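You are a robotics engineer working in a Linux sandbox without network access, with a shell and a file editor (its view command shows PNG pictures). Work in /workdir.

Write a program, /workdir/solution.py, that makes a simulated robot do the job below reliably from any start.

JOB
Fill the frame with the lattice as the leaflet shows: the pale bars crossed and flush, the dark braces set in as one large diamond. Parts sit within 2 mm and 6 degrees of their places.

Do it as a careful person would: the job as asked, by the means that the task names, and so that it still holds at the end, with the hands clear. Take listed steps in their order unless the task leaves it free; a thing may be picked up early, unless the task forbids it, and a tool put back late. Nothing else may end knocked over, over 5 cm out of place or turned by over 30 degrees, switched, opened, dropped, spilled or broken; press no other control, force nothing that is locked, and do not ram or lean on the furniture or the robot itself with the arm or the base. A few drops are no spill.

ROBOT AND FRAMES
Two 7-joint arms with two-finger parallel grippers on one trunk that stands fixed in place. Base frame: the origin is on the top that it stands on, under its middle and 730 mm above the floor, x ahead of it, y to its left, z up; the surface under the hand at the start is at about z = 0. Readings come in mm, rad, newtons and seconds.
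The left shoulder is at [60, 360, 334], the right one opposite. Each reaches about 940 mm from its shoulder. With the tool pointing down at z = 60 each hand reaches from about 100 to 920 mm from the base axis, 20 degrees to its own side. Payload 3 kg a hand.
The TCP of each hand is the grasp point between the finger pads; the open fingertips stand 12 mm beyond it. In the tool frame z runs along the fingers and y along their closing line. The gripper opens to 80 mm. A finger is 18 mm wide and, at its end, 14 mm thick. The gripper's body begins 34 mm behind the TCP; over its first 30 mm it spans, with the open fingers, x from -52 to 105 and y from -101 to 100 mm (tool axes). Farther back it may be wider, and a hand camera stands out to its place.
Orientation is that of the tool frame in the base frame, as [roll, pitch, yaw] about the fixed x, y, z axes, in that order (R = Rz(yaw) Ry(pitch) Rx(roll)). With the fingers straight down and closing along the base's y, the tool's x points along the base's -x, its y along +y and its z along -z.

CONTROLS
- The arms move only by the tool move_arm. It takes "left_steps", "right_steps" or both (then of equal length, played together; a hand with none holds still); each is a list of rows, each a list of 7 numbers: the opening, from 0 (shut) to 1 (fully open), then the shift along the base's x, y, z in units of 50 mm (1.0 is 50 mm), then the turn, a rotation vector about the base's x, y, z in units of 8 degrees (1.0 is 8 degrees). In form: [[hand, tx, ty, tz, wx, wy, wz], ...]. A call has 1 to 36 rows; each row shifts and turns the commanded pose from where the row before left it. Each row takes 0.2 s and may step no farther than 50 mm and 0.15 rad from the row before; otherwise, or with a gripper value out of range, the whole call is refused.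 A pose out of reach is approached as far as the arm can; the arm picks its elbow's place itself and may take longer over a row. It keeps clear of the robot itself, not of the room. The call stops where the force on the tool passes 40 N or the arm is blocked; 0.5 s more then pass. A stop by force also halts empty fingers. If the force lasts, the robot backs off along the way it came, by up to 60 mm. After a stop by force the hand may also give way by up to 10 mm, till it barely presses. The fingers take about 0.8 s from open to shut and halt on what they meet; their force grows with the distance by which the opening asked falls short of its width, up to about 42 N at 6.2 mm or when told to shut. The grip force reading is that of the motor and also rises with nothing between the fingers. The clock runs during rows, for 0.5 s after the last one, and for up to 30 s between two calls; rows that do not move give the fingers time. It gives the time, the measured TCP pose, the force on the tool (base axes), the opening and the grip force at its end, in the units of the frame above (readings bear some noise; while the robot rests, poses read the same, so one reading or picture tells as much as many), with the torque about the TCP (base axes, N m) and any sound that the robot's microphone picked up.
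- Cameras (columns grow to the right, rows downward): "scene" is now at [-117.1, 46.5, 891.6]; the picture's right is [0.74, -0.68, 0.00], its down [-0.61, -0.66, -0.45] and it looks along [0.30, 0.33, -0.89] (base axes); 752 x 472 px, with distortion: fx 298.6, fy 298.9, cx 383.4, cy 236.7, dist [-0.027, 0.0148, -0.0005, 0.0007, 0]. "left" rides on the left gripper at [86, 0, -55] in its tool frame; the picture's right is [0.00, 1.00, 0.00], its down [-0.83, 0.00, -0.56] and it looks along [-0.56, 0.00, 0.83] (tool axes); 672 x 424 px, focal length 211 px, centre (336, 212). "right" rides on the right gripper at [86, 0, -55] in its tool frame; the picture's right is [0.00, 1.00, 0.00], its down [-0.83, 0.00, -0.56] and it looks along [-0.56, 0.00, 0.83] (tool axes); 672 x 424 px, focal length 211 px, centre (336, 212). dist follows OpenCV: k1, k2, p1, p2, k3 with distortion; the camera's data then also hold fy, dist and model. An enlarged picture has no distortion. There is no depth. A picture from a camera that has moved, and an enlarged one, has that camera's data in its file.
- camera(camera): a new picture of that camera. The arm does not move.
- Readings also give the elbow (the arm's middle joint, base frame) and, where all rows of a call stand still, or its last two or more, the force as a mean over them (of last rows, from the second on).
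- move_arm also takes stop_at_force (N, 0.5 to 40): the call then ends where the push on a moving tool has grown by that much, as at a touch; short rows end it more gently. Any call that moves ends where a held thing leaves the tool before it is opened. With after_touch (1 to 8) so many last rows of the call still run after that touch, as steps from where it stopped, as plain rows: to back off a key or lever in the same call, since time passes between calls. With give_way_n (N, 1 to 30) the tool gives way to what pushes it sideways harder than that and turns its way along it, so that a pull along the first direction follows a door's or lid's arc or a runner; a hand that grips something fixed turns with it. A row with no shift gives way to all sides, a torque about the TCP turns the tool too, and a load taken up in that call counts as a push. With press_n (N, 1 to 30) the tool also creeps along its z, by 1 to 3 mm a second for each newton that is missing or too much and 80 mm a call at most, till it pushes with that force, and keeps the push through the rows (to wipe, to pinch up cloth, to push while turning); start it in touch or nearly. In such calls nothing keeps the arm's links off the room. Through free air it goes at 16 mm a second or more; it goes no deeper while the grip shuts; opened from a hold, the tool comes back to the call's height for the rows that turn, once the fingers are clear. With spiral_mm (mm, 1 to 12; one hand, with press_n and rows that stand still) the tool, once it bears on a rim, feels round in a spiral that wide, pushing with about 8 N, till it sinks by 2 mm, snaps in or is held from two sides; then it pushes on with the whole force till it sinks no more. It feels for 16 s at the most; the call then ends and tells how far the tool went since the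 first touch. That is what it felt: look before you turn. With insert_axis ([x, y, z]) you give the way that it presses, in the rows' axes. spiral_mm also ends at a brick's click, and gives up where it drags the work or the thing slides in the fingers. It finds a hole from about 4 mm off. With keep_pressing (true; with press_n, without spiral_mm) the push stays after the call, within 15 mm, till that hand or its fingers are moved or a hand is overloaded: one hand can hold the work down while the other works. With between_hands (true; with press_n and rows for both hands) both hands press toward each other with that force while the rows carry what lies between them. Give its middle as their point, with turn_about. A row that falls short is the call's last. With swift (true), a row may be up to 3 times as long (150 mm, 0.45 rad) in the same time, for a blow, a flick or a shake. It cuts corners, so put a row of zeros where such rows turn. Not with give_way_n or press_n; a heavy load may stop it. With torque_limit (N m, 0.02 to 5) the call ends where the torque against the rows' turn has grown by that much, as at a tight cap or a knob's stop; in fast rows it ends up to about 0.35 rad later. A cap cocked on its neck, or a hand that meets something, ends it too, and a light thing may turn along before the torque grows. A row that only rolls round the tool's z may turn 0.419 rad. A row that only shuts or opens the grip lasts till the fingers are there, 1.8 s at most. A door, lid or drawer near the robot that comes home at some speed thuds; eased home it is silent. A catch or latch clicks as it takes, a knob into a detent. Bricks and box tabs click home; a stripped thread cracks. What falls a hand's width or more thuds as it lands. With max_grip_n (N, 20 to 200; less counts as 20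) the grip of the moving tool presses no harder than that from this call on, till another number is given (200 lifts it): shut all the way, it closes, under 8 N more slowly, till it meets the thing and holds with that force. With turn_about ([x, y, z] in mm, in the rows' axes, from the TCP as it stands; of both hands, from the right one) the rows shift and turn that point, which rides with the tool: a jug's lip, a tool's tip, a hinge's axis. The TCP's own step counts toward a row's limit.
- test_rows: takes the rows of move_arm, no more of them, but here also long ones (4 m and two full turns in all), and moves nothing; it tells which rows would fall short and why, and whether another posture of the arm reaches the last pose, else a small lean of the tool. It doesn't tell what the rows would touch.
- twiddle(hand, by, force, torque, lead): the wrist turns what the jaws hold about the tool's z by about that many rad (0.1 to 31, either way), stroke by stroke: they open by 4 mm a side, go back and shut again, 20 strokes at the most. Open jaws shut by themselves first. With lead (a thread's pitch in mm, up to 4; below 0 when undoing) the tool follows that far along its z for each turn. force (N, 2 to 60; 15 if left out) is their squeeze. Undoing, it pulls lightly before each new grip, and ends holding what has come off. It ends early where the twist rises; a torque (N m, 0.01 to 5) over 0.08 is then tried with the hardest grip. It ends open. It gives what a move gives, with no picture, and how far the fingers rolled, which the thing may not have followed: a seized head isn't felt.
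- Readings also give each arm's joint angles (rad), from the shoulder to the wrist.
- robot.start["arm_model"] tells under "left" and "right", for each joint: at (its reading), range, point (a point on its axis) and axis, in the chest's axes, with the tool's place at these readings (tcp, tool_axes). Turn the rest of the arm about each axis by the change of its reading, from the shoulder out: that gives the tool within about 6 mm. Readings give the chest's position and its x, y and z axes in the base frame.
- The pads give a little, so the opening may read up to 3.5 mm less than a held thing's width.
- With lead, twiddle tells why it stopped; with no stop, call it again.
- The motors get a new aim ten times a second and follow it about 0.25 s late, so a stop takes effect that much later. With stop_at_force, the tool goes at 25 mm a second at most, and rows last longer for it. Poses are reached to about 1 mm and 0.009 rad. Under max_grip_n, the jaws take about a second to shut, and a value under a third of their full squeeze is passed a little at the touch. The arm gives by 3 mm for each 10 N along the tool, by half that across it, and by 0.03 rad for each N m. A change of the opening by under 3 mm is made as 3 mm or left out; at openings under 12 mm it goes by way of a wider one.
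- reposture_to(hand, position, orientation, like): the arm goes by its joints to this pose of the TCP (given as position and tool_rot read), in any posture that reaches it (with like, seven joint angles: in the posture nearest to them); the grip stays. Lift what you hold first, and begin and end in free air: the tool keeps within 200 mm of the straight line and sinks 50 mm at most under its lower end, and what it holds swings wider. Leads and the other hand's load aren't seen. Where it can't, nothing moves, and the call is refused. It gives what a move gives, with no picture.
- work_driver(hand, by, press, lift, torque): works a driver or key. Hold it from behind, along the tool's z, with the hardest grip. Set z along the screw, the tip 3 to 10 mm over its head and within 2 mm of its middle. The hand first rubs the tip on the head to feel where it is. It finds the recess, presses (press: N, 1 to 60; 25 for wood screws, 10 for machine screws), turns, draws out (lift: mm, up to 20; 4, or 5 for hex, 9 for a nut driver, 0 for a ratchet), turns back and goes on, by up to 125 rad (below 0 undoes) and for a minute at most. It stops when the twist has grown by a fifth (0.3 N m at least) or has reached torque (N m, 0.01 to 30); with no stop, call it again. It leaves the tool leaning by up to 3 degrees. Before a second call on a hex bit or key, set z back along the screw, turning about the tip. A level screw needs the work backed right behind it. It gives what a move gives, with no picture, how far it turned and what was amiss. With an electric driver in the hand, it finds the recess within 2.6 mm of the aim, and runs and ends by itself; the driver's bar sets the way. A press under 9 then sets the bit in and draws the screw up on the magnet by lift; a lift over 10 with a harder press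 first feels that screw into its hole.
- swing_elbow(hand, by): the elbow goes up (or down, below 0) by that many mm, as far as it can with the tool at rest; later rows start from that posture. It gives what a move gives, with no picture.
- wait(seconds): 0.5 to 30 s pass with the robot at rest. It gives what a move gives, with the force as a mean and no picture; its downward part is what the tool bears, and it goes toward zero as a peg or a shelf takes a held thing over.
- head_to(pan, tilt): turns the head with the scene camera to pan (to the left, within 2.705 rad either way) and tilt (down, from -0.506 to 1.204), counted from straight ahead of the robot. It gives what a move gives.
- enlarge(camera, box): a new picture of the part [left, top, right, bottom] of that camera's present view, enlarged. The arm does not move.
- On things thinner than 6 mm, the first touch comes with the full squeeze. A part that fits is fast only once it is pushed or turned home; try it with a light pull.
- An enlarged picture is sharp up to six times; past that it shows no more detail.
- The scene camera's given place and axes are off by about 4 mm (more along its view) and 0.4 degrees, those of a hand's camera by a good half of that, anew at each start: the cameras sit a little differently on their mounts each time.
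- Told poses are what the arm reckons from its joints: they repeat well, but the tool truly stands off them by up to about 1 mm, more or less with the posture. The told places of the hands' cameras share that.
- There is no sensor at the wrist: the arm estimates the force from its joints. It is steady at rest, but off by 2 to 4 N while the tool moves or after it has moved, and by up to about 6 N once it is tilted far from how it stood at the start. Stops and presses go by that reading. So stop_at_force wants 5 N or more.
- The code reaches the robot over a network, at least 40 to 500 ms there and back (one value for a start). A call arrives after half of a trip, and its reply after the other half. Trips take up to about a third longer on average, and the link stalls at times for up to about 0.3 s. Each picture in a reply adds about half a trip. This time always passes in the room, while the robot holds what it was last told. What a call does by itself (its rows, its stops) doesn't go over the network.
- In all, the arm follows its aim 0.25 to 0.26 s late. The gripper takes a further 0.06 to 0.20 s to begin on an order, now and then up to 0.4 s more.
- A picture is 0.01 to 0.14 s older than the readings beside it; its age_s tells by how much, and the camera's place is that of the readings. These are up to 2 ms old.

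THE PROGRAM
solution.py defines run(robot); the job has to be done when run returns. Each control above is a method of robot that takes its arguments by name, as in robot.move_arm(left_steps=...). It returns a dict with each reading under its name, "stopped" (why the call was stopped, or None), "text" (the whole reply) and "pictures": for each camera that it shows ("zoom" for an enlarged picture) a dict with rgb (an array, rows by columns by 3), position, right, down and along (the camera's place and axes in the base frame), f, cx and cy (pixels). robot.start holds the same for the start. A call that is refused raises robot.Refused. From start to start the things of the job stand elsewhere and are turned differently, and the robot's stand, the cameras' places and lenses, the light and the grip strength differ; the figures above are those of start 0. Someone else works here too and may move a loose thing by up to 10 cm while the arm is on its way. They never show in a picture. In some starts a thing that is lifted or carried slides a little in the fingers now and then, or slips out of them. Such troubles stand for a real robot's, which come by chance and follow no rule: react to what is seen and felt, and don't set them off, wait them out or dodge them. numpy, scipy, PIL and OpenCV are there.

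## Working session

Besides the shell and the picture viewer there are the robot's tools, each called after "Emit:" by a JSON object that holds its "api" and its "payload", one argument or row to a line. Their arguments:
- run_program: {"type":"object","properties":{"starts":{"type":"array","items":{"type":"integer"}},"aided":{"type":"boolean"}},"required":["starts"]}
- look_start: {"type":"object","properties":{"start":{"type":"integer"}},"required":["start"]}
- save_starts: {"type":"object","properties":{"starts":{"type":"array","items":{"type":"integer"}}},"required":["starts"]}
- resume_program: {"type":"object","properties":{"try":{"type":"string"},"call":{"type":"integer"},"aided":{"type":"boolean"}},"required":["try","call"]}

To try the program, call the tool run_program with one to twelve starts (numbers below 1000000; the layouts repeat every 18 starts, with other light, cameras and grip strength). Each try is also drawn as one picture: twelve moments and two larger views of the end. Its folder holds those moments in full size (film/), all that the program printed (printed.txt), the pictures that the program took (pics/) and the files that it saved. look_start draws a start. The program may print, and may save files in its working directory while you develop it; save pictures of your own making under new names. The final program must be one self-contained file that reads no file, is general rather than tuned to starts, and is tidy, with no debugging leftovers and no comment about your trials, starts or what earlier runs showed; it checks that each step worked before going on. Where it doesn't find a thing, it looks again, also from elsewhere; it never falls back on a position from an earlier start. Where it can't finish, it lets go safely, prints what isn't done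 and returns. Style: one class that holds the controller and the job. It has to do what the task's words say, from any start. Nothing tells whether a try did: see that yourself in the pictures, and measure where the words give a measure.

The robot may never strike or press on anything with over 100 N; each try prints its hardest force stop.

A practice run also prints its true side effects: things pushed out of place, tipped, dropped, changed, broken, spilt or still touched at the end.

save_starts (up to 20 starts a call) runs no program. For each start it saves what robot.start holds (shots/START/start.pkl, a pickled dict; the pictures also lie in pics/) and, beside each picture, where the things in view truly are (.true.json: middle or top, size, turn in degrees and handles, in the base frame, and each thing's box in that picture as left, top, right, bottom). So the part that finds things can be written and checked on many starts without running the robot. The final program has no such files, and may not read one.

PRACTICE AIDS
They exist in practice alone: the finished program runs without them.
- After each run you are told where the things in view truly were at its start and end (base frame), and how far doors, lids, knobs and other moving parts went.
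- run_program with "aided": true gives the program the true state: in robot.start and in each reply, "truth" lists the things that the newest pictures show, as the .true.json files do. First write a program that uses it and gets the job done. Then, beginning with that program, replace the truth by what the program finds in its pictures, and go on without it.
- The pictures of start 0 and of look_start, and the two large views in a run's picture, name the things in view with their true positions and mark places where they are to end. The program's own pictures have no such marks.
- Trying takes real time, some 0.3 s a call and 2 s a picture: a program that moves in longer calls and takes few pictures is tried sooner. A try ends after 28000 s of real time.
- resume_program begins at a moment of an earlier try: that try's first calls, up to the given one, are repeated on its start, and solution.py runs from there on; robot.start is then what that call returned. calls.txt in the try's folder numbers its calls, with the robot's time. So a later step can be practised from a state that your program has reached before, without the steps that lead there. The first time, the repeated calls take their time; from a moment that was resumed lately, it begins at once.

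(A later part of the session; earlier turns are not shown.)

View /workdir/runs/018_start12/film.png

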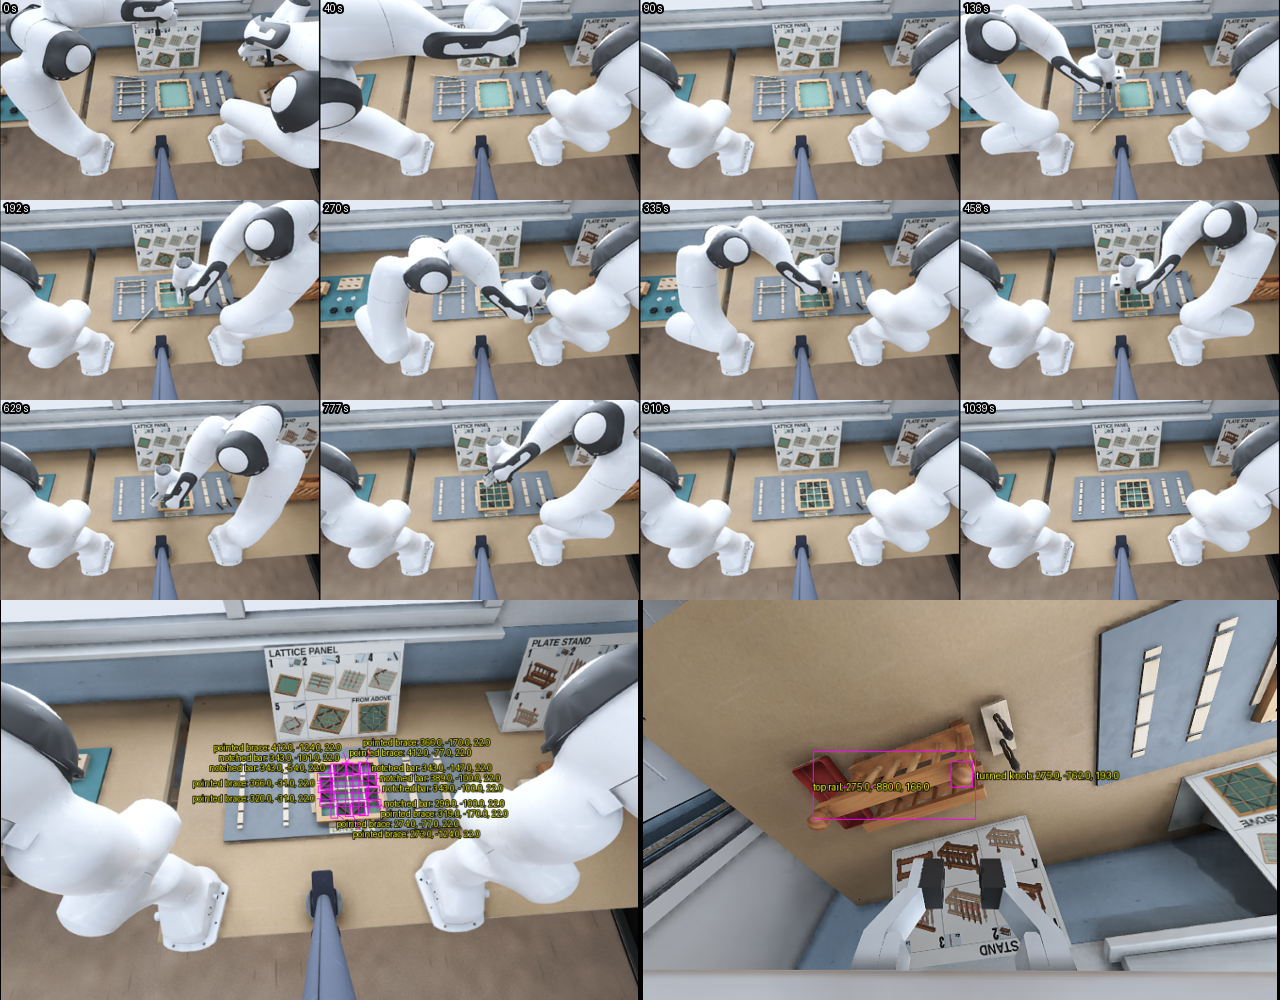

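```bash
cd /workdir; ls; wc -l src/*.py; cat dev/build.sh; cat src/00_head.py src/10_kin.py src/20_motion.py
```

```text
__pycache__
dev
main.py
pics
runs
shots
solution.py
src
start0
  127 src/00_head.py
   69 src/10_kin.py
  117 src/20_motion.py
   49 src/30_view.py
  102 src/40_fit.py
  235 src/45_parts.py
   76 src/50_map.py
   65 src/55_survey.py
  201 src/60_plan.py
  187 src/70_skills.py
   57 src/80_job.py
    3 src/99_tail.py
 1288 total
#!/bin/bash
cd /workdir; cat src/[0-9]*.py > main.py
if [ -n "$1" ]; then cat main.py dev/$1.py > solution.py; else cp main.py solution.py; fi
python3 -m py_compile solution.py && wc -l solution.py
"""Fill the lattice frame: three bars, three bars across them, then the diamond of eight braces.

Lengths are in mm and angles in degrees; a pose is a 4 x 4 matrix in the base frame.
A part's own axes are x along it, y through its thickness and z up when it stands on its edge.
"""
import itertools
import math
from types import SimpleNamespace

import cv2
import numpy as np
from scipy import ndimage
from scipy.spatial import ConvexHull
from scipy.spatial.transform import Rotation

HANDS = ("left", "right")

# The kit.
LENGTH = {"bar": 191.0, "brace": 57.0}
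THICK, TALL, CHAMFER = 5.0, 16.0, 0.8
PITCH = 46.25
INNER, OUTER = 90.0, 106.0
BOARD_Z, RAIL_Z, FLOOR_Z, TOP_Z = 11.0, 16.0, 14.0, 30.0
# The board and what is fixed on it, as seen from the frame's middle: x from, x to, y from, y to, top.
BOARD = (-143, 167, -390, 390, BOARD_Z)
FITTINGS = [(-107, 131, 191, 209, RAIL_Z), (-107, 131, 331, 349, RAIL_Z), (-95, 112, -214, -190, RAIL_Z),
            (-95, 112, -322, -298, RAIL_Z), (-119, 119, -69, 69, RAIL_Z), (-69, 69, -119, 119, RAIL_Z),
            (-140, -119, -69, 69, BOARD_Z)]
BENCH_HALF = 545.0  # farther to the side than this, the bench belongs to other kits
LEAFLET_SLOPE, LEAFLET_Z = 2.05, 270.0
MAP_CORNER, MAP_SIZE = np.array([-100.0, -1100.0]), (1100, 2200)

# The hand.
FULL_GAP, TIP, PAD_HALF = 80.0, 12.0, 9.0
DOWN = np.diag([-1.0, 1.0, -1.0, 1.0])
CAMERA = np.array([[0.0, -0.8275, -0.5616, 86.0], [1.0, 0.0, 0.0, 0.0],
                   [0.0, -0.5616, 0.8275, -55.0], [0.0, 0.0, 0.0, 1.0]])
SAFE_Z, HOVER = 380.0, 45.0
AHEAD, WIDE = [176, 0, 496, 262], [116, 0, 556, 278]  # parts of a hand camera's picture that the fingers leave free

# What each further handling of a part costs in planning.
RELAY, HAND_OVER = 20.0, 25.0


def shift(x=0.0, y=0.0, z=0.0):
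    pose = np.eye(4)
    pose[:3, 3] = x, y, z
    return pose


def screw(six):
    """The pose with this shift and rotation vector."""
    pose = shift(*six[:3])
    pose[:3, :3] = cv2.Rodrigues(np.radians(np.array(six[3:], float)))[0]
    return pose


def unscrew(pose):
    return np.r_[pose[:3, 3], Rotation.from_matrix(pose[:3, :3]).as_rotvec(degrees=True)]


def turn(x=0.0, y=0.0, z=0.0):
    return screw((0, 0, 0, x, y, z))


def carry(pose, points):
    """Points taken along by one pose or by each of several."""
    return points @ np.swapaxes(pose[..., :3, :3], -1, -2) + pose[..., None, :3, 3]


def grid(*axes):
    return np.array(list(itertools.product(*axes)), float)


def wrap(angle, period=360.0):
    return (angle + period / 2) % period - period / 2


def heading(vector):
    return math.degrees(math.atan2(vector[1], vector[0]))


inverse = np.linalg.inv
length = np.linalg.norm


class Surprise(Exception):
    """A step did not work out, so the bench has to be looked over anew."""


class LatticeJob:
    """The controller of both arms, and the job."""

    def __init__(self, robot):
        self.robot = robot
        self.state = dict(robot.start)
        self.arms = {hand: self.arm_model(hand) for hand in HANDS}
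        self.aim = {hand: self.tool(hand) for hand in HANDS}
        self.readings = {hand: 1 for hand in HANDS}
        self.gap = {hand: FULL_GAP for hand in HANDS}
        self.mount = {hand: np.eye(4) for hand in HANDS}
        self.held = {hand: None for hand in HANDS}
        self.parked = {hand: False for hand in HANDS}
        self.tint = {}
        self.finger_points, self.body_points = self.hand_shape()
        self.grips = {(kind, flat): self.grip_table(kind, flat) for kind in LENGTH for flat in (False, True)}
        self.refused = []
        self.frame = None
        self.places = self.leaflet()
        self.parts = []
        self.surveys, self.doubts = 0, []
        self.leaflet_foot = self.foreign = None
        self.ground = self.tight = self.wide = np.zeros(MAP_SIZE[::-1], np.float32)

    @staticmethod
    def leaflet():
        """The parts' places in the frame, numbered by the leaflet's steps."""
        def place(step, kind, x, y, yaw, flip=0):
            pose = shift(x * PITCH, y * PITCH, FLOOR_Z + TALL / 2) @ turn(z=yaw) @ turn(x=flip)
            return SimpleNamespace(step=step, kind=kind, pose=pose, done=False)

        places = [place(2, "bar", k, 0, 90) for k in (0, 1, -1)] + [place(3, "bar", 0, k, 0, 180) for k in (0, 1, -1)]
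        for step, side in ((4, 1), (5, -1)):
            places += [place(step, "brace", x, y * side, -math.copysign(45, x * side))
                       for x, y in ((1.5, 0.5), (0.5, 1.5), (-0.5, 1.5), (-1.5, 0.5))]
        return places

    # ---------------------------------------------------------------- kinematics

    def arm_model(self, hand):
        model = self.robot.start["arm_model"][hand]
        chest = np.array(self.state["chest position"], float)
        axes = np.array(model["axis"], float)
        axes /= length(axes, axis=1, keepdims=True)
        tool = shift(*(chest + model["tcp"]))
        tool[:3, :3] = Rotation.from_matrix(np.array(model["tool_axes"]).T).as_matrix()
        low, high = np.array(model["range"], float).T
        low[3] = max(low[3], 0.62)  # the elbow stays bent
        arm = SimpleNamespace(at=np.array(model["at"], float), low=low, high=high, axes=axes, tool=tool,
                              points=chest + np.array(model["point"], float),
                              cross=np.array([np.cross(np.eye(3), axis) for axis in axes]))
        arm.base = arm.points[0, :2]
        arm.ready = np.array([0.0, 0.3, 0.0, 2.1, 0.0, 0.74, (low[6] + high[6]) / 2])
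        arm.mid_twist = heading(-self.forward(arm, arm.ready[None])[0][0, :3, 0])
        return arm

    @staticmethod
    def forward(arm, joints):
        """Tool poses, with the joints' points and axes, for rows of joint angles."""
        chain = np.tile(np.eye(4), (len(joints), 1, 1))
        points, axes = np.empty((2, len(joints), 7, 3))
        for i, cross in enumerate(arm.cross):
            points[:, i] = chain[:, :3, :3] @ arm.points[i] + chain[:, :3, 3]
            axes[:, i] = chain[:, :3, :3] @ arm.axes[i]
            angle = (joints[:, i] - arm.at[i])[:, None, None]
            chain[:, :3, :3] = chain[:, :3, :3] @ (np.eye(3) + np.sin(angle) * cross + (1 - np.cos(angle)) * (cross @ cross))
            chain[:, :3, 3] = points[:, i] - chain[:, :3, :3] @ arm.points[i]
        return chain @ arm.tool, points, axes

    def posture(self, hand, poses):
        """Elbow-up joint angles for tool poses, and their strain: infinite where a pose is out of reach."""
        arm, poses = self.arms[hand], np.reshape(poses, (-1, 4, 4))
        polar = self.to_polar(hand, poses)
        joints = np.tile(arm.ready, (len(poses), 1))
        joints[:, 0] = np.radians(polar[:, 0]) * np.sign(arm.axes[0, 2])
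        joints[:, 6] -= np.radians(polar[:, 3]) * np.sign(arm.axes[6] @ arm.tool[:3, 2])
        ease = np.array([1.0, 1.0, 0.05, 1.0, 1.0, 1.0, 1.0])
        for _ in range(16):
            joints = np.clip(joints, arm.low + 0.06, arm.high - 0.06)
            tool, points, axes = self.forward(arm, joints)
            spin = Rotation.from_matrix(poses[:, :3, :3] @ tool[:, :3, :3].transpose(0, 2, 1)).as_rotvec()
            error = np.c_[(poses[:, :3, 3] - tool[:, :3, 3]) / 300, spin]
            slope = np.concatenate([np.cross(axes, tool[:, None, :3, 3] - points) / 300, axes], axis=2)
            eased = slope * ease[:, None]
            step = (eased @ np.linalg.solve(slope.transpose(0, 2, 1) @ eased + 2e-3 * np.eye(6), error[..., None]))[..., 0]
            joints = joints + step * np.minimum(1.0, 0.5 / (np.abs(step).max(axis=1, keepdims=True) + 1e-9))
        margin = np.minimum(joints - arm.low, arm.high - joints)
        strain = np.exp(-margin / 0.15).sum(axis=1) + 0.2 * joints[:, 2] ** 2 + 0.1 * joints[:, 4] ** 2
        return joints, np.where((length(error, axis=1) < 1e-3) & (np.abs(joints[:, 2]) < 0.7), strain, np.inf)

    def to_polar(self, hand, poses):
        """Poses as bearing, radius and height about the arm's base, twist from the wrist's middle, and lean."""
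        arm = self.arms[hand]
        x, y = (poses[:, :2, 3] - arm.base).T
        bearing = np.degrees(np.arctan2(y, x))
        qx, qy, qz, qw = Rotation.from_matrix((poses @ DOWN)[:, :3, :3]).as_quat().T
        yaw = 2 * np.arctan2(qz, qw)
        lean = Rotation.from_rotvec(np.outer(-yaw, [0, 0, 1])) * Rotation.from_quat(np.c_[qx, qy, qz, qw])
        twist = wrap(np.degrees(yaw) - bearing - arm.mid_twist)
        return np.c_[bearing, np.hypot(x, y), poses[:, 2, 3], twist, lean.as_rotvec(degrees=True)[:, :2]]

    def from_polar(self, hand, bearing, radius, height, twist, lean_x=0.0, lean_y=0.0):
        arm = self.arms[hand]
        return (shift(*arm.base, height) @ turn(z=bearing) @ shift(radius) @ turn(z=twist + arm.mid_twist)
                @ turn(lean_x, lean_y) @ DOWN)

    # -------------------------------------------------------------------- motion

    def tool(self, hand):
        pose = shift(*self.state[hand + "_position"])
        pose[:3, :3] = Rotation.from_euler("xyz", self.state[hand + "_tool_rot"]).as_matrix()
        return pose

    def rows(self, hand, poses, step=math.inf, swing=math.inf):
        """Rows that lead from the commanded pose through these poses, none longer than step and swing."""
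        rows, last = [], self.aim[hand]
        for pose in poses:
            way, spin = pose[:3, 3] - last[:3, 3], unscrew(pose @ inverse(last))[3:]
            count = max(1, math.ceil(max(length(way) / step, length(spin) / swing)))
            rows += [[self.gap[hand] / FULL_GAP, *(way / count / 50).tolist(), *(spin / count / 8).tolist()]] * count
            last = pose
        return rows

    def move(self, hand, poses, step=48.0, **options):
        """Go through the poses; False where the arm was stopped or fell short.

        After a stop the commanded pose is known only roughly, so it is averaged from the readings that follow.
        """
        rows = self.rows(hand, poses, step, 8.4)
        self.parked[hand] = False
        for first in range(0, len(rows), 36):
            self.state.update(self.robot.move_arm(**{hand + "_steps": rows[first:first + 36]}, **options))
            if self.state["stopped"]:
                break
        miss = unscrew(inverse(poses[-1]) @ self.tool(hand))
        arrived = not self.state["stopped"] and length(miss[:3]) < 8 and length(miss[3:]) < 4
        if not arrived:
            self.aim[hand], self.readings[hand] = self.tool(hand), 0
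        elif length(self.state[hand + "_force"]) < 6 and not options:
            self.readings[hand] += 1
            self.aim[hand] = poses[-1] @ screw(miss / self.readings[hand])
        else:
            self.aim[hand] = poses[-1]
        self.check_hold(hand)
        return arrived

    def check_hold(self, hand):
        held = self.held[hand]
        if held and not -3.6 < self.state[hand + "_finger_gap"] - held.width < 2.5:
            self.held[hand] = None
            raise Surprise(f"the {hand} hand does not hold its {held.kind}")

    def can_follow(self, hand, way, then):
        """Ask the arm whether it gets through these poses from its present posture."""
        picked = [way[i] for i in np.unique(np.linspace(0, len(way) - 1, 30).round().astype(int))] + list(then)
        try:
            return "fall short" not in self.robot.test_rows(**{hand + "_steps": self.rows(hand, picked)})["text"]
        except self.robot.Refused:
            return False

    def set_gap(self, hand, gap):
        self.gap[hand] = gap
        self.state.update(self.robot.move_arm(**{hand + "_steps": [[gap / FULL_GAP] + [0.0] * 6] * 2}))

    def reposture(self, hand, pose):
        """Go by the joints, high above the bench, into the plain elbow-up posture."""
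        joints = self.posture(hand, pose)[0][0]
        try:
            self.state.update(self.robot.reposture_to(
                hand=hand, position=pose[:3, 3].tolist(), like=joints.tolist(),
                orientation=Rotation.from_matrix(pose[:3, :3]).as_euler("xyz").tolist()))
        except self.robot.Refused:
            return False
        arrived = length(self.tool(hand)[:3, 3] - pose[:3, 3]) < 8
        self.aim[hand], self.readings[hand] = (pose, 1) if arrived else (self.tool(hand), 0)
        self.check_hold(hand)
        return arrived

    def rise(self, hand):
        """Bring the hand up to the height where nothing stands, upright and at an easy radius."""
        bearing, radius, height, twist = self.to_polar(hand, self.aim[hand][None])[0, :4]
        high = self.from_polar(hand, bearing, np.clip(radius, 400, 680), SAFE_Z, np.clip(twist, -140, 140))
        return self.move(hand, self.route(hand, self.aim[hand], high))

    def park(self, hand):
        """Swing the arm out to its own side, out of the other one's way."""
        if not self.parked[hand]:
            self.rise(hand)
            rest = self.from_polar(hand, math.copysign(65, self.arms[hand].base[1]), 430, SAFE_Z, 0)
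            self.parked[hand] = self.reposture(hand, rest) or self.move(hand, self.route(hand, self.aim[hand], rest))

    def route(self, hand, start, goal):
        """Poses from start to goal round the arm's base, lifted over whatever stands between."""
        first, last = self.to_polar(hand, np.array([start, goal]))
        change = last - first
        way = length([math.radians(change[0]) * max(first[1], last[1]), change[1], change[2]])
        count = max(2, math.ceil(max(way / 44, length([change[0] + change[3], *change[4:]]) / 7.8)))
        poses = np.array([self.from_polar(hand, *(first + change * k / count)) for k in range(count + 1)])
        poses[:, 2, 3] += ndimage.maximum_filter1d(self.lift_needed(hand, poses), 3, mode="nearest")
        return [*poses, goal]

    def travel(self, hand, goal, then=(), alone=True):
        """Take the hand to a pose in free air, from which it can go on through the poses then.

        The other arm is parked first, unless both are at work. What the arm can't do is kept out of later plans.
        """
        if alone:
            self.park(HANDS[hand == "left"])
        way = self.route(hand, self.aim[hand], goal)
        if not self.can_follow(hand, way, then):
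            bearing, radius, _, twist = self.to_polar(hand, goal[None])[0, :4]
            bearing = bearing if alone else math.copysign(20, self.arms[hand].base[1])
            self.rise(hand)
            self.reposture(hand, self.from_polar(hand, bearing, np.clip(radius, 400, 600), SAFE_Z, np.clip(twist, -140, 140)))
            way = self.route(hand, self.aim[hand], goal)
            if not self.can_follow(hand, way, then):
                self.refused.append((hand, [goal, *then][-1]))
                return False
        if not self.move(hand, way):
            self.refused.append((hand, [goal, *then][-1]))
            raise Surprise(f"the {hand} arm was held up on its way")
        return True
```

```bash
cd /workdir; cat src/30_view.py src/40_fit.py src/45_parts.py
```

```text
    # ------------------------------------------------------------------ pictures

    def photo(self, hand, box=None):
        """A picture of the hand's camera, or an enlarged one of this box."""
        reply = self.robot.camera(camera=hand) if box is None else self.robot.enlarge(camera=hand, box=box)
        return self.as_view(hand, reply["pictures"][hand if box is None else "zoom"], self.tool(hand))

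    @staticmethod
    def as_view(hand, picture, tool):
        told = shift(*picture["position"])
        told[:3, :3] = Rotation.from_matrix(np.c_[picture["right"], picture["down"], picture["along"]]).as_matrix()
        return SimpleNamespace(hand=hand, told=told, tool=tool, f=picture["f"], rgb=np.float32(picture["rgb"]) + 4,
                               centre=np.array([picture["cx"], picture["cy"]]) - 0.5, likeness={})

    def eye(self, view):
        return view.told @ self.mount[view.hand]

    def project(self, view, points):
        local = carry(inverse(self.eye(view)), points)
        return view.centre + view.f * local[..., :2] / np.maximum(local[..., 2:], 1.0)

    def homography(self, view, corner, scale=1.0):
        """The mapping into the view from a plan on the plane of the pose corner: columns along its x, rows along its y."""
        lens = np.array([[view.f, 0, view.centre[0]], [0, view.f, view.centre[1]], [0, 0, 1]])
        return lens @ (inverse(self.eye(view)) @ corner)[:3, [0, 1, 3]] @ np.diag([scale, scale, 1])

    def plan_view(self, view, image, corner, size, scale=1.0):
        mapping = self.homography(view, corner, scale)
        return cv2.warpPerspective(image, mapping, size, flags=cv2.INTER_LINEAR | cv2.WARP_INVERSE_MAP)

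    @staticmethod
    def greenness(rgb):
        red, green, blue = cv2.split(cv2.GaussianBlur(rgb, (0, 0), 1.0))
        return np.minimum(2 * green - red - blue, 4 * (green - blue) + 0.3 * green) / (red + green + blue)

    def spot_frame(self, view):
        """The frame's rough pose, from its green floor; None where the view shows no such square."""
        corner, scale = shift(0, -900, FLOOR_Z + 4), 2.0
        green = self.plan_view(view, self.greenness(view.rgb), corner, (450, 900), scale) > 0.06
        green = cv2.morphologyEx(np.uint8(green), cv2.MORPH_OPEN, np.ones((3, 3), np.uint8))
        green = cv2.morphologyEx(green, cv2.MORPH_CLOSE, np.ones((15, 15), np.uint8))
        squares = []
        for outline in cv2.findContours(green, cv2.RETR_EXTERNAL, cv2.CHAIN_APPROX_SIMPLE)[0]:
            middle, sides, angle = cv2.minAreaRect(outline)
            misfit = np.abs(np.array(sides) * scale - 2 * INNER + 6).max()
            if misfit < 22 and cv2.contourArea(outline) > 0.85 * sides[0] * sides[1]:
                squares.append((misfit, shift(middle[0] * scale, middle[1] * scale - 900) @ turn(z=wrap(angle, 90))))
        return min(squares, key=lambda square: square[0])[1] if squares else None

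    # ------------------------------------------------------------- model fitting

    def trace(self, view, field, pose, points, along, inside, reach):
        """Find a model's edges in a picture: where field rises towards their inner side, within reach pixels.

        Gives the model points that met an edge, the edges' normals and places, and their steepness.
        """
        at, ahead, within = (self.project(view, carry(pose, p)) for p in (points, points + along, points + inside))
        normal = (ahead - at)[:, ::-1] * [1, -1]
        normal *= (np.sign(np.sum(normal * (within - at), axis=1)) / (length(normal, axis=1) + 1e-9))[:, None]
        steps = np.arange(-reach - 2, reach + 2.1, 0.5)
        probes = np.float32(at[:, None] + steps[:, None] * normal[:, None])
        profile = cv2.remap(field, probes[..., 0], probes[..., 1], cv2.INTER_LINEAR, borderValue=math.nan)
        slope = ndimage.gaussian_filter1d(profile, 1.6, axis=1, order=1, mode="nearest") * 2
        seen = np.isfinite(slope).all(axis=1)
        slope = np.nan_to_num(slope)
        best = 4 + np.argmax((slope * (1 - 0.5 * (steps / (reach + 2)) ** 2))[:, 4:-4], axis=1)
        before, peak, after = (slope[np.arange(len(at)), best + k] for k in (-1, 0, 1))
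        offset = steps[best] + np.clip(0.25 * (after - before) / np.maximum(2 * peak - before - after, 1e-6), -0.5, 0.5)
        place = np.sum(normal * at, axis=1) + offset
        return SimpleNamespace(view=view, points=points[seen], normal=normal[seen], place=place[seen], steep=peak[seen])

    @staticmethod
    def settle(state, spread, traces, in_camera, slack):
        """Adjust state, expected within spread of zero, till the model's edges lie on the traced ones.

        in_camera(state, view) is the model's pose in a camera. Also gives each edge point's miss in pixels.
        """
        def misses(trial):
            local = [carry(in_camera(trial, t.view), t.points) for t in traces]
            return np.concatenate([np.sum((t.view.centre + t.view.f * p[:, :2] / p[:, 2:]) * t.normal, axis=1) - t.place
                                   for t, p in zip(traces, local)])

        trust = np.concatenate([t.trust for t in traces])
        miss = misses(state)
        slope = np.array([misses(state + nudge) - miss for nudge in np.eye(len(state)) * 0.01]).T * 100
        prior, step = np.diag(np.array(spread, float) ** -2), np.zeros(len(state))
        for width in slack * np.array([2.0, 1.0, 0.5, 0.3, 0.3]):
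            weight = trust / (1 + ((miss + slope @ step) / width) ** 2) ** 2
            step = -np.linalg.solve(slope.T * weight @ slope + prior, slope.T @ (weight * miss) + prior @ state)
        return state + step, miss + slope @ step

    def floor_edges(self, view, frame):
        """Points on the outlines of the green floor that the view sees in each empty cell."""
        eye = (inverse(frame) @ self.eye(view))[:3, 3]
        points, along, inside = [], [], []
        for low, high in self.open_cells():
            thrown = [eye[:2] + (corner - eye[:2]) * (eye[2] - FLOOR_Z) / (eye[2] - TOP_Z + 0.4) for corner in (low, high)]
            seen = np.maximum(low, thrown[0]), np.minimum(high, thrown[1])
            if (seen[1] - seen[0]).min() < 8:
                continue
            for axis, side in itertools.product((0, 1), (0, 1)):
                edge = np.zeros((max(2, int((seen[1] - seen[0])[1 - axis] / 3)), 3))
                edge[:, 1 - axis] = np.linspace(seen[0][1 - axis] + 3, seen[1][1 - axis] - 3, len(edge))
                edge[:, axis], edge[:, 2] = seen[side][axis], FLOOR_Z
                if seen[side][axis] == thrown[side][axis]:
                    edge = eye + (edge - eye) * (eye[2] - TOP_Z + 0.4) / (eye[2] - FLOOR_Z)
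                points.append(edge)
                along.append(np.tile(np.eye(3)[1 - axis], (len(edge), 1)))
                inside.append(np.tile(np.eye(3)[axis] * (1 - 2 * side), (len(edge), 1)))
        return [np.concatenate(rows or [np.zeros((0, 3))]) for rows in (points, along, inside)]

    def open_cells(self):
        """The lower and upper corners of the cells between the bars that are in, without those that have a brace."""
        walls = [[-INNER - THICK / 2, INNER + THICK / 2] for _ in range(2)]
        for place in self.places:
            if place.done and place.kind == "bar":
                across = int(abs(place.pose[0, 0]) > 0.5)
                walls[across].append(place.pose[across, 3])
        braces = [place.pose[:2, 3] for place in self.places if place.done and place.kind == "brace"]
        for xs, ys in itertools.product(*(itertools.pairwise(sorted(wall)) for wall in walls)):
            low, high = np.array([xs[0], ys[0]]) + THICK / 2, np.array([xs[1], ys[1]]) - THICK / 2
            if not any((low < brace).all() and (brace < high).all() for brace in braces):
                yield low, high

    def trace_floor(self, view, frame, reach):
        field = cv2.GaussianBlur(np.log(view.rgb[..., 1] / view.rgb[..., 0]), (0, 0), 0.8)
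        found = self.trace(view, field, frame, *self.floor_edges(view, frame), reach)
        found.trust = np.clip(found.steep / 0.03 - 0.5, 0, 1)
        return found

    def fit_frame(self, view, frame, spread=(5, 5, 1.5, 0.3, 0.3, 2), reaches=(24, 12, 6, 3)):
        """The frame's pose as this view has it; None where its floor is not there."""
        state = np.zeros(6)
        for reach in reaches:
            found = self.trace_floor(view, frame @ screw(state), reach)
            if found.trust.sum() < 20:
                return None
            state, miss = self.settle(state, spread, [found], lambda s, v: inverse(self.eye(v)) @ frame @ screw(s), reach)
        return frame @ screw(state) if np.sum(found.trust * (np.abs(miss) < 2.5)) > 0.35 * len(miss) else None

    def fit_mount(self, views):
        """Find how a hand's camera sits on its mount, from views of the frame with the wrist turned differently."""
        hand, frame, state = views[0].hand, self.frame, np.zeros(12)
        for reach in (20, 10, 5, 3):
            found = [self.trace_floor(view, frame @ screw(state[:6]), reach) for view in views]
            state, miss = self.settle(state, (8, 8, 0.05, 0.05, 0.05, 2, 2, 2, 5, 0.25, 0.25, 0.25), found,
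                                      lambda s, v: inverse(v.told @ screw(s[6:])) @ frame @ screw(s[:6]), reach)
            self.mount[hand] = screw(state[6:])
        self.frame = frame @ shift(*state[:2]) @ turn(z=state[5])
        return np.mean(np.abs(miss) < 2.0) > 0.6

    # -------------------------------------------------------------- finding parts

    def region(self, view, pose, corners, margin=0):
        """The pixels that a convex body with these corners covers."""
        mask = np.zeros(view.rgb.shape[:2], np.uint8)
        points = carry(pose, corners)
        if carry(inverse(self.eye(view)), points)[:, 2].min() > 5:
            hull = np.int32(cv2.convexHull(np.float32(self.project(view, points))).round())
            cv2.polylines(cv2.fillConvexPoly(mask, hull, 1), [hull], True, 1, 2 * margin + 1)
        return mask > 0

    def learn_tint(self, view):
        """Take the grey board, which is the bluest thing round the frame, as this camera's colour reference."""
        logs = np.log(cv2.GaussianBlur(view.rgb, (0, 0), 1.5))
        ring = [self.region(view, self.frame, grid((-130, 160), ys, [BOARD_Z])) for ys in ((-185, -130), (130, 170))]
        board = logs[ring[0] | ring[1]]
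        blue = board[:, 2] - board[:, 0]
        self.tint[view.hand] = np.median(board[blue >= np.percentile(blue, 40)], axis=0)

    def colours(self, view, blur=0.8):
        """Redness, blueness and brightness of a picture, as logarithms relative to the board's."""
        red, green, blue = cv2.split(np.log(cv2.GaussianBlur(view.rgb, (0, 0), blur)) - self.tint[view.hand])
        return red - green, blue - green, green

    def likeness(self, view, kind):
        """From 0 to 1, how much each pixel looks like a brace, or like the lit face of a bar."""
        if kind not in view.likeness:
            red, blue, bright = self.colours(view)
            if kind == "brace":
                score = np.minimum(20 * (red + blue) + 8 * red - 3 * bright - 4.4, 25 * (red - 0.12))
            else:
                score = np.minimum.reduce([20 * (bright - 0.27), 80 * (0.175 - red), 60 * (red - 0.02)])
            view.likeness[kind] = 0.5 + 0.5 * np.tanh(score / 2)
        return view.likeness[kind]

    @staticmethod
    def corners(kind):
        half, side, top = LENGTH[kind] / 2, THICK / 2, TALL / 2
        if kind == "bar":
            return grid((-half, half), (-side, side), (-top, top))
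        return np.concatenate([np.r_[grid((1.4 * cut - half, half - 1.4 * cut), [0], (-z, z)),
                                     grid((side - half, half - side), (cut - side, side - cut), (-z, z))]
                               for z, cut in ((top - CHAMFER, 0), (top, CHAMFER))])

    def outline(self, view, kind, pose):
        """Points round a brace as the view sees it, or round a bar's upper face, with their edges' directions."""
        corners = self.corners(kind)
        if kind == "bar":
            up = 1 if self.lies_flat(pose) else 2
            corners = (corners - np.sign(corners) * CHAMFER / 2)[corners[:, up] * pose[2, up] > 0]
        hull = cv2.convexHull(np.float32(self.project(view, carry(pose, corners))), returnPoints=False)[:, 0]
        points, along = [], []
        for start, end in zip(corners[hull], corners[np.roll(hull, 1)]):
            size = length(end - start)
            count = int(np.clip(size / 0.8, 1, max(6, size / 2.5)))
            points += [start + (end - start) * (k + 1) / (count + 1) for k in range(count)]
            along += [(end - start) / size] * count
        points = np.array(points)
        return points, np.array(along), (corners.mean(axis=0) - points) * 0.1

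    def in_sight(self, view, points):
        """Which points no step of the ground hides from a view."""
        rays = self.eye(view)[:3, 3] - points
        probes = points + rays / length(rays, axis=1, keepdims=True) * np.array([3.0, 6.0, 9.0, 13.0])[:, None, None]
        return (self.heights(self.ground, probes) < probes[..., 2] + 0.5).all(axis=0)

    def fit_part(self, kind, pose, views, spread, reaches=(6, 3, 1.5, 1), shown=None):
        """A part's pose refined in these views, and the share of its outline that they bear out.

        The reaches are in mm; shown(points) may leave out the points that fingers hide.
        """
        state, share = np.zeros(6), 0.0
        for reach in reaches:
            now, found = pose @ screw(state), []
            for view in views:
                scale = view.f / max(carry(inverse(self.eye(view)), now[None, :3, 3])[0, 2], 40.0)
                edges = self.outline(view, kind, now)
                keep = shown(edges[0]) if shown else self.in_sight(view, carry(now, edges[0]))
                edges = [rows[keep] for rows in edges]
                if keep.sum() < 9:
                    continue
                seen = self.trace(view, self.likeness(view, kind), now, *edges, max(2, round(reach * scale)))
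                seen.clear = np.clip(seen.steep / 0.06 - 0.5, 0, 1)
                seen.trust, seen.scale = seen.clear * 25 / len(edges[0]), np.full(len(seen.steep), scale)
                seen.clear *= 1.0 if shown else keep.mean() ** 0.4
                seen.trust[np.abs(seen.points[:, 0]) > LENGTH[kind] / 2 - 2] *= 3
                found += [seen] * (len(seen.points) > 8)
            if not found:
                return pose, 0.0
            clear, scale = (np.concatenate([getattr(seen, name) for seen in found]) for name in ("clear", "scale"))
            state, miss = self.settle(state, spread, found, lambda s, v: inverse(self.eye(v)) @ pose @ screw(s),
                                      max(3.0, reach * scale.mean()))
            share = np.mean(clear * np.exp(-(miss / (0.8 + 0.8 * scale)) ** 2))
        return pose @ screw(state), share

    @staticmethod
    def lies_flat(pose):
        return abs(pose[2, 1]) > abs(pose[2, 2])

    def resting(self, kind, line, flat):
        """The ways a part may rest along the pose line, on its edge or flat: leaning on a step, or level."""
        foot = grid(np.linspace(-0.48, 0.48, 49) * LENGTH[kind], np.linspace(-7, 7, 7) if flat else (-0.1, 0.1), [0])
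        line = shift(*line[:2, 3]) @ turn(z=heading(line[:2, 0]))
        foot[:, 2] = self.heights(self.ground, carry(line, foot if flat else foot * [1, 0, 0]))
        faces = ConvexHull(np.r_[foot, [[0, 0, -10]]]).equations
        faces = faces[faces[:, 2] > 0.1]
        *normal, offset = faces[np.argmin(-faces[:, 3] / faces[:, 2] - 0.01 * faces[:, 2])]
        lean = turn(y=heading([normal[2], normal[0]])) @ turn(x=-math.degrees(math.asin(normal[1])))
        bases = [shift(z=-offset / normal[2]) @ lean] if normal[2] > 0.8 else []
        if np.ptp(foot[:, 2]) > 0:
            bases.append(shift(z=foot[:, 2].min()))
        return [line @ base @ shift(z=(THICK if flat else TALL) / 2) @ turn(x=90 * flat) for base in bases]

    def fit_resting(self, kind, guess, views, asides, attitudes=(False, True)):
        """The resting pose near a guess that fits the views best, and its share."""
        views = [view for view in views if self.region(view, guess, self.corners(kind)).any()]
        line = shift(*guess[:2, 3]) @ turn(z=heading(guess[:2, 0]))
        fits = []
        for flat, aside in itertools.product(attitudes, asides):
            for start in self.resting(kind, line @ shift(y=aside), flat):
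                leans = self.seat(start)[2, 2] < 0.9999
                height, roll, pitch = np.array([0.7, 2 if flat else 0.5, 100 / LENGTH[kind]]) * (1 if leans else 0.02)
                spread = (10, height, 6, roll, 8, pitch) if flat else (10, 6, height, roll, pitch, 8)
                pose, share = self.fit_part(kind, start, views, spread)
                on_rails = not flat and carry(start, self.corners(kind))[:, 2].max() > BOARD_Z + TALL + 3
                fits.append((pose, share - 0.03 * leans - 0.1 * on_rails))
        return max(fits, key=lambda fit: fit[1], default=(guess, 0.0))

    def notches_up(self, pose, views):
        """The bar's pose with z towards its notched edge."""
        flat = self.lies_flat(pose)
        up = pose if flat or pose[2, 2] > 0 else pose @ turn(x=180)
        along = (np.array([-PITCH, 0, PITCH])[:, None] + [-9, -7, -1.2, 0, 1.2, 7, 9]).ravel()

        def dip(view, y, z):
            at = np.float32(self.project(view, carry(up, grid(along, [y], [z]))))[None]
            bright = cv2.remap(self.colours(view)[2], at[..., 0], at[..., 1], cv2.INTER_LINEAR, borderValue=math.nan)
            bright = bright.reshape(3, 7)
            return bright[:, [0, 1, 5, 6]].mean(axis=1) - bright[:, 2:5].mean(axis=1)

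        face = math.copysign(THICK / 2, up[2, 1])
        dips = np.concatenate([dip(view, face, 4.5) - dip(view, face, -4.5) if flat else dip(view, 0, TALL / 2) - 0.05
                               for view in views])
        dips = dips[np.isfinite(dips)]
        return up if len(dips) == 0 or np.median(dips) > 0 else up @ turn(x=180)

    def telling(self, view, kind):
        """The pixels of a view that can tell of a loose part: not the leaflets, nor fittings or seated parts like it."""
        tall = cv2.warpPerspective(self.foreign, self.homography(view, shift(*MAP_CORNER)), view.rgb.shape[1::-1])
        clear = cv2.dilate(tall, np.ones((7, 7), np.uint8)) == 0
        if kind == "bar":
            rim = self.region(view, self.frame, grid((-OUTER, OUTER), (-OUTER, OUTER), [TOP_Z]))
            for x0, x1, y0, y1, top in FITTINGS:
                clear &= rim | ~self.region(view, self.frame, grid((x0, x1), (y0, y1), (BOARD_Z, top)), 2)
        else:
            for side in range(0, 360, 90):
                clear &= ~self.region(view, self.frame @ turn(z=side), grid([OUTER], (-OUTER, OUTER), (RAIL_Z, TOP_Z)))
        for place in self.places:
            if place.done and place.kind == kind:
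                clear &= ~self.region(view, self.frame @ place.pose, self.corners(kind), 2)
        return clear

    def evidence(self, views, masks, kind, corner, size, scale):
        """A plan of the bench: how well all views agree on this kind's colour, at the height where they agree best."""
        images = [cv2.blur(np.float32(np.dstack([self.likeness(view, kind) * mask, mask])), (2, 2))
                  for view, mask in zip(views, masks)]
        best = np.zeros(size[::-1], np.float32)
        for height in (4, 9, 14, 20, 26, 34, 44):
            total = sum(self.plan_view(view, image, corner @ shift(z=height), size, scale)
                        for view, image in zip(views, images))
            best = np.maximum(best, total[..., 0] / np.maximum(total[..., 1], 1.5))
        return 0.6 * best + 0.4 * cv2.GaussianBlur(best, (0, 0), 2.0)

    @staticmethod
    def best_stripe(plan, stripe):
        """The middle, direction and fullness of the fullest stripe of this length in a plan."""
        side = int(math.hypot(*plan.shape)) + 2
        best = (0.0, None, None)
        for angle in np.arange(0, 180, 170 / stripe):
            spin = cv2.getRotationMatrix2D((plan.shape[1] / 2, plan.shape[0] / 2), angle, 1)
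            spin[:, 2] += (side - np.array(plan.shape[::-1])) / 2
            _, fullness, _, at = cv2.minMaxLoc(cv2.blur(cv2.warpAffine(plan, spin, (side, side)), (stripe, 1)))
            if fullness > best[0]:
                best = (fullness, cv2.invertAffineTransform(spin) @ [*at, 1], angle)
        return best

    def find_parts(self, views, kind):
        """All loose parts of one kind that the views show."""
        corner, size, scale = self.frame @ shift(-250, -500), (250, 500), 2.0
        masks = [self.telling(view, kind) for view in views]
        untried, found = np.ones(size[::-1], np.float32), []
        for _ in range(16):
            plan = self.evidence(views, masks, kind, corner, size, scale) * untried
            fullness, at, angle = self.best_stripe(plan, int(LENGTH[kind] / scale))
            if fullness < 0.3:
                break
            guess = corner @ shift(*at * scale, 15) @ turn(z=angle)
            pose, share = self.fit_resting(kind, guess, views, (0, -4, 4, -9, 9))
            pose, share = max((pose, share), self.fit_resting(kind, pose, views, (0, -1.5, 1.5), [self.lies_flat(pose)]),
                              key=lambda fit: fit[1])
            self.note(kind, fullness, unscrew(guess), pose, share)
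            if share > 0.45 and share * fullness > 0.25 and not any(self.overlap(kind, pose, other.pose) for other in found):
                found.append(SimpleNamespace(kind=kind, score=share * fullness, tries=0,
                                             pose=self.notches_up(pose, views) if kind == "bar" else pose))
                for view, mask in zip(views, masks):
                    mask &= ~self.region(view, pose, self.corners(kind), 2)
            else:
                ends = carry(inverse(corner) @ guess, grid((-LENGTH[kind] / 2, LENGTH[kind] / 2), [0], [0]))[:, :2]
                cv2.line(untried, *np.int32(np.rint(ends / scale)).tolist(), 0, 4)
        wanted = sum(place.kind == kind and not place.done for place in self.places)
        return sorted(found, key=lambda part: -part.score)[:wanted]

    @staticmethod
    def overlap(kind, pose, other):
        """Whether two poses are findings of one and the same part."""
        offset = inverse(pose) @ other
        return abs(offset[0, 3]) < LENGTH[kind] * 0.6 and length(offset[1:3, 3]) < 8 and abs(offset[0, 0]) > 0.95

    def find_leaflets(self, views):
        """For each line across the bench, how far beyond the frame's middle the bare table ends."""
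        corner, size = self.frame @ shift(BOARD[1] + 6, -700), (130, 1400)
        votes = np.zeros(size[::-1] + (2,), np.float32)
        for view in views:
            red, blue, _ = self.colours(view, 1.0)
            other = np.hypot(red - 0.22, blue + 0.28) > 0.1
            votes += self.plan_view(view, np.float32(np.dstack([other, np.ones_like(other)])), corner, size)
        taken = np.uint8(votes[..., 0] >= 0.5 * votes[..., 1])
        taken = cv2.morphologyEx(taken, cv2.MORPH_CLOSE, np.ones((5, 5), np.uint8))
        taken = cv2.morphologyEx(taken, cv2.MORPH_OPEN, np.ones((41, 25), np.uint8), borderValue=0)
        foot = np.where(taken.any(axis=1), taken.argmax(axis=1), size[0])
        self.leaflet_foot = BOARD[1] + 6 + ndimage.minimum_filter1d(ndimage.median_filter(foot, 61), 15)

    def note(self, *values):
        pass
```

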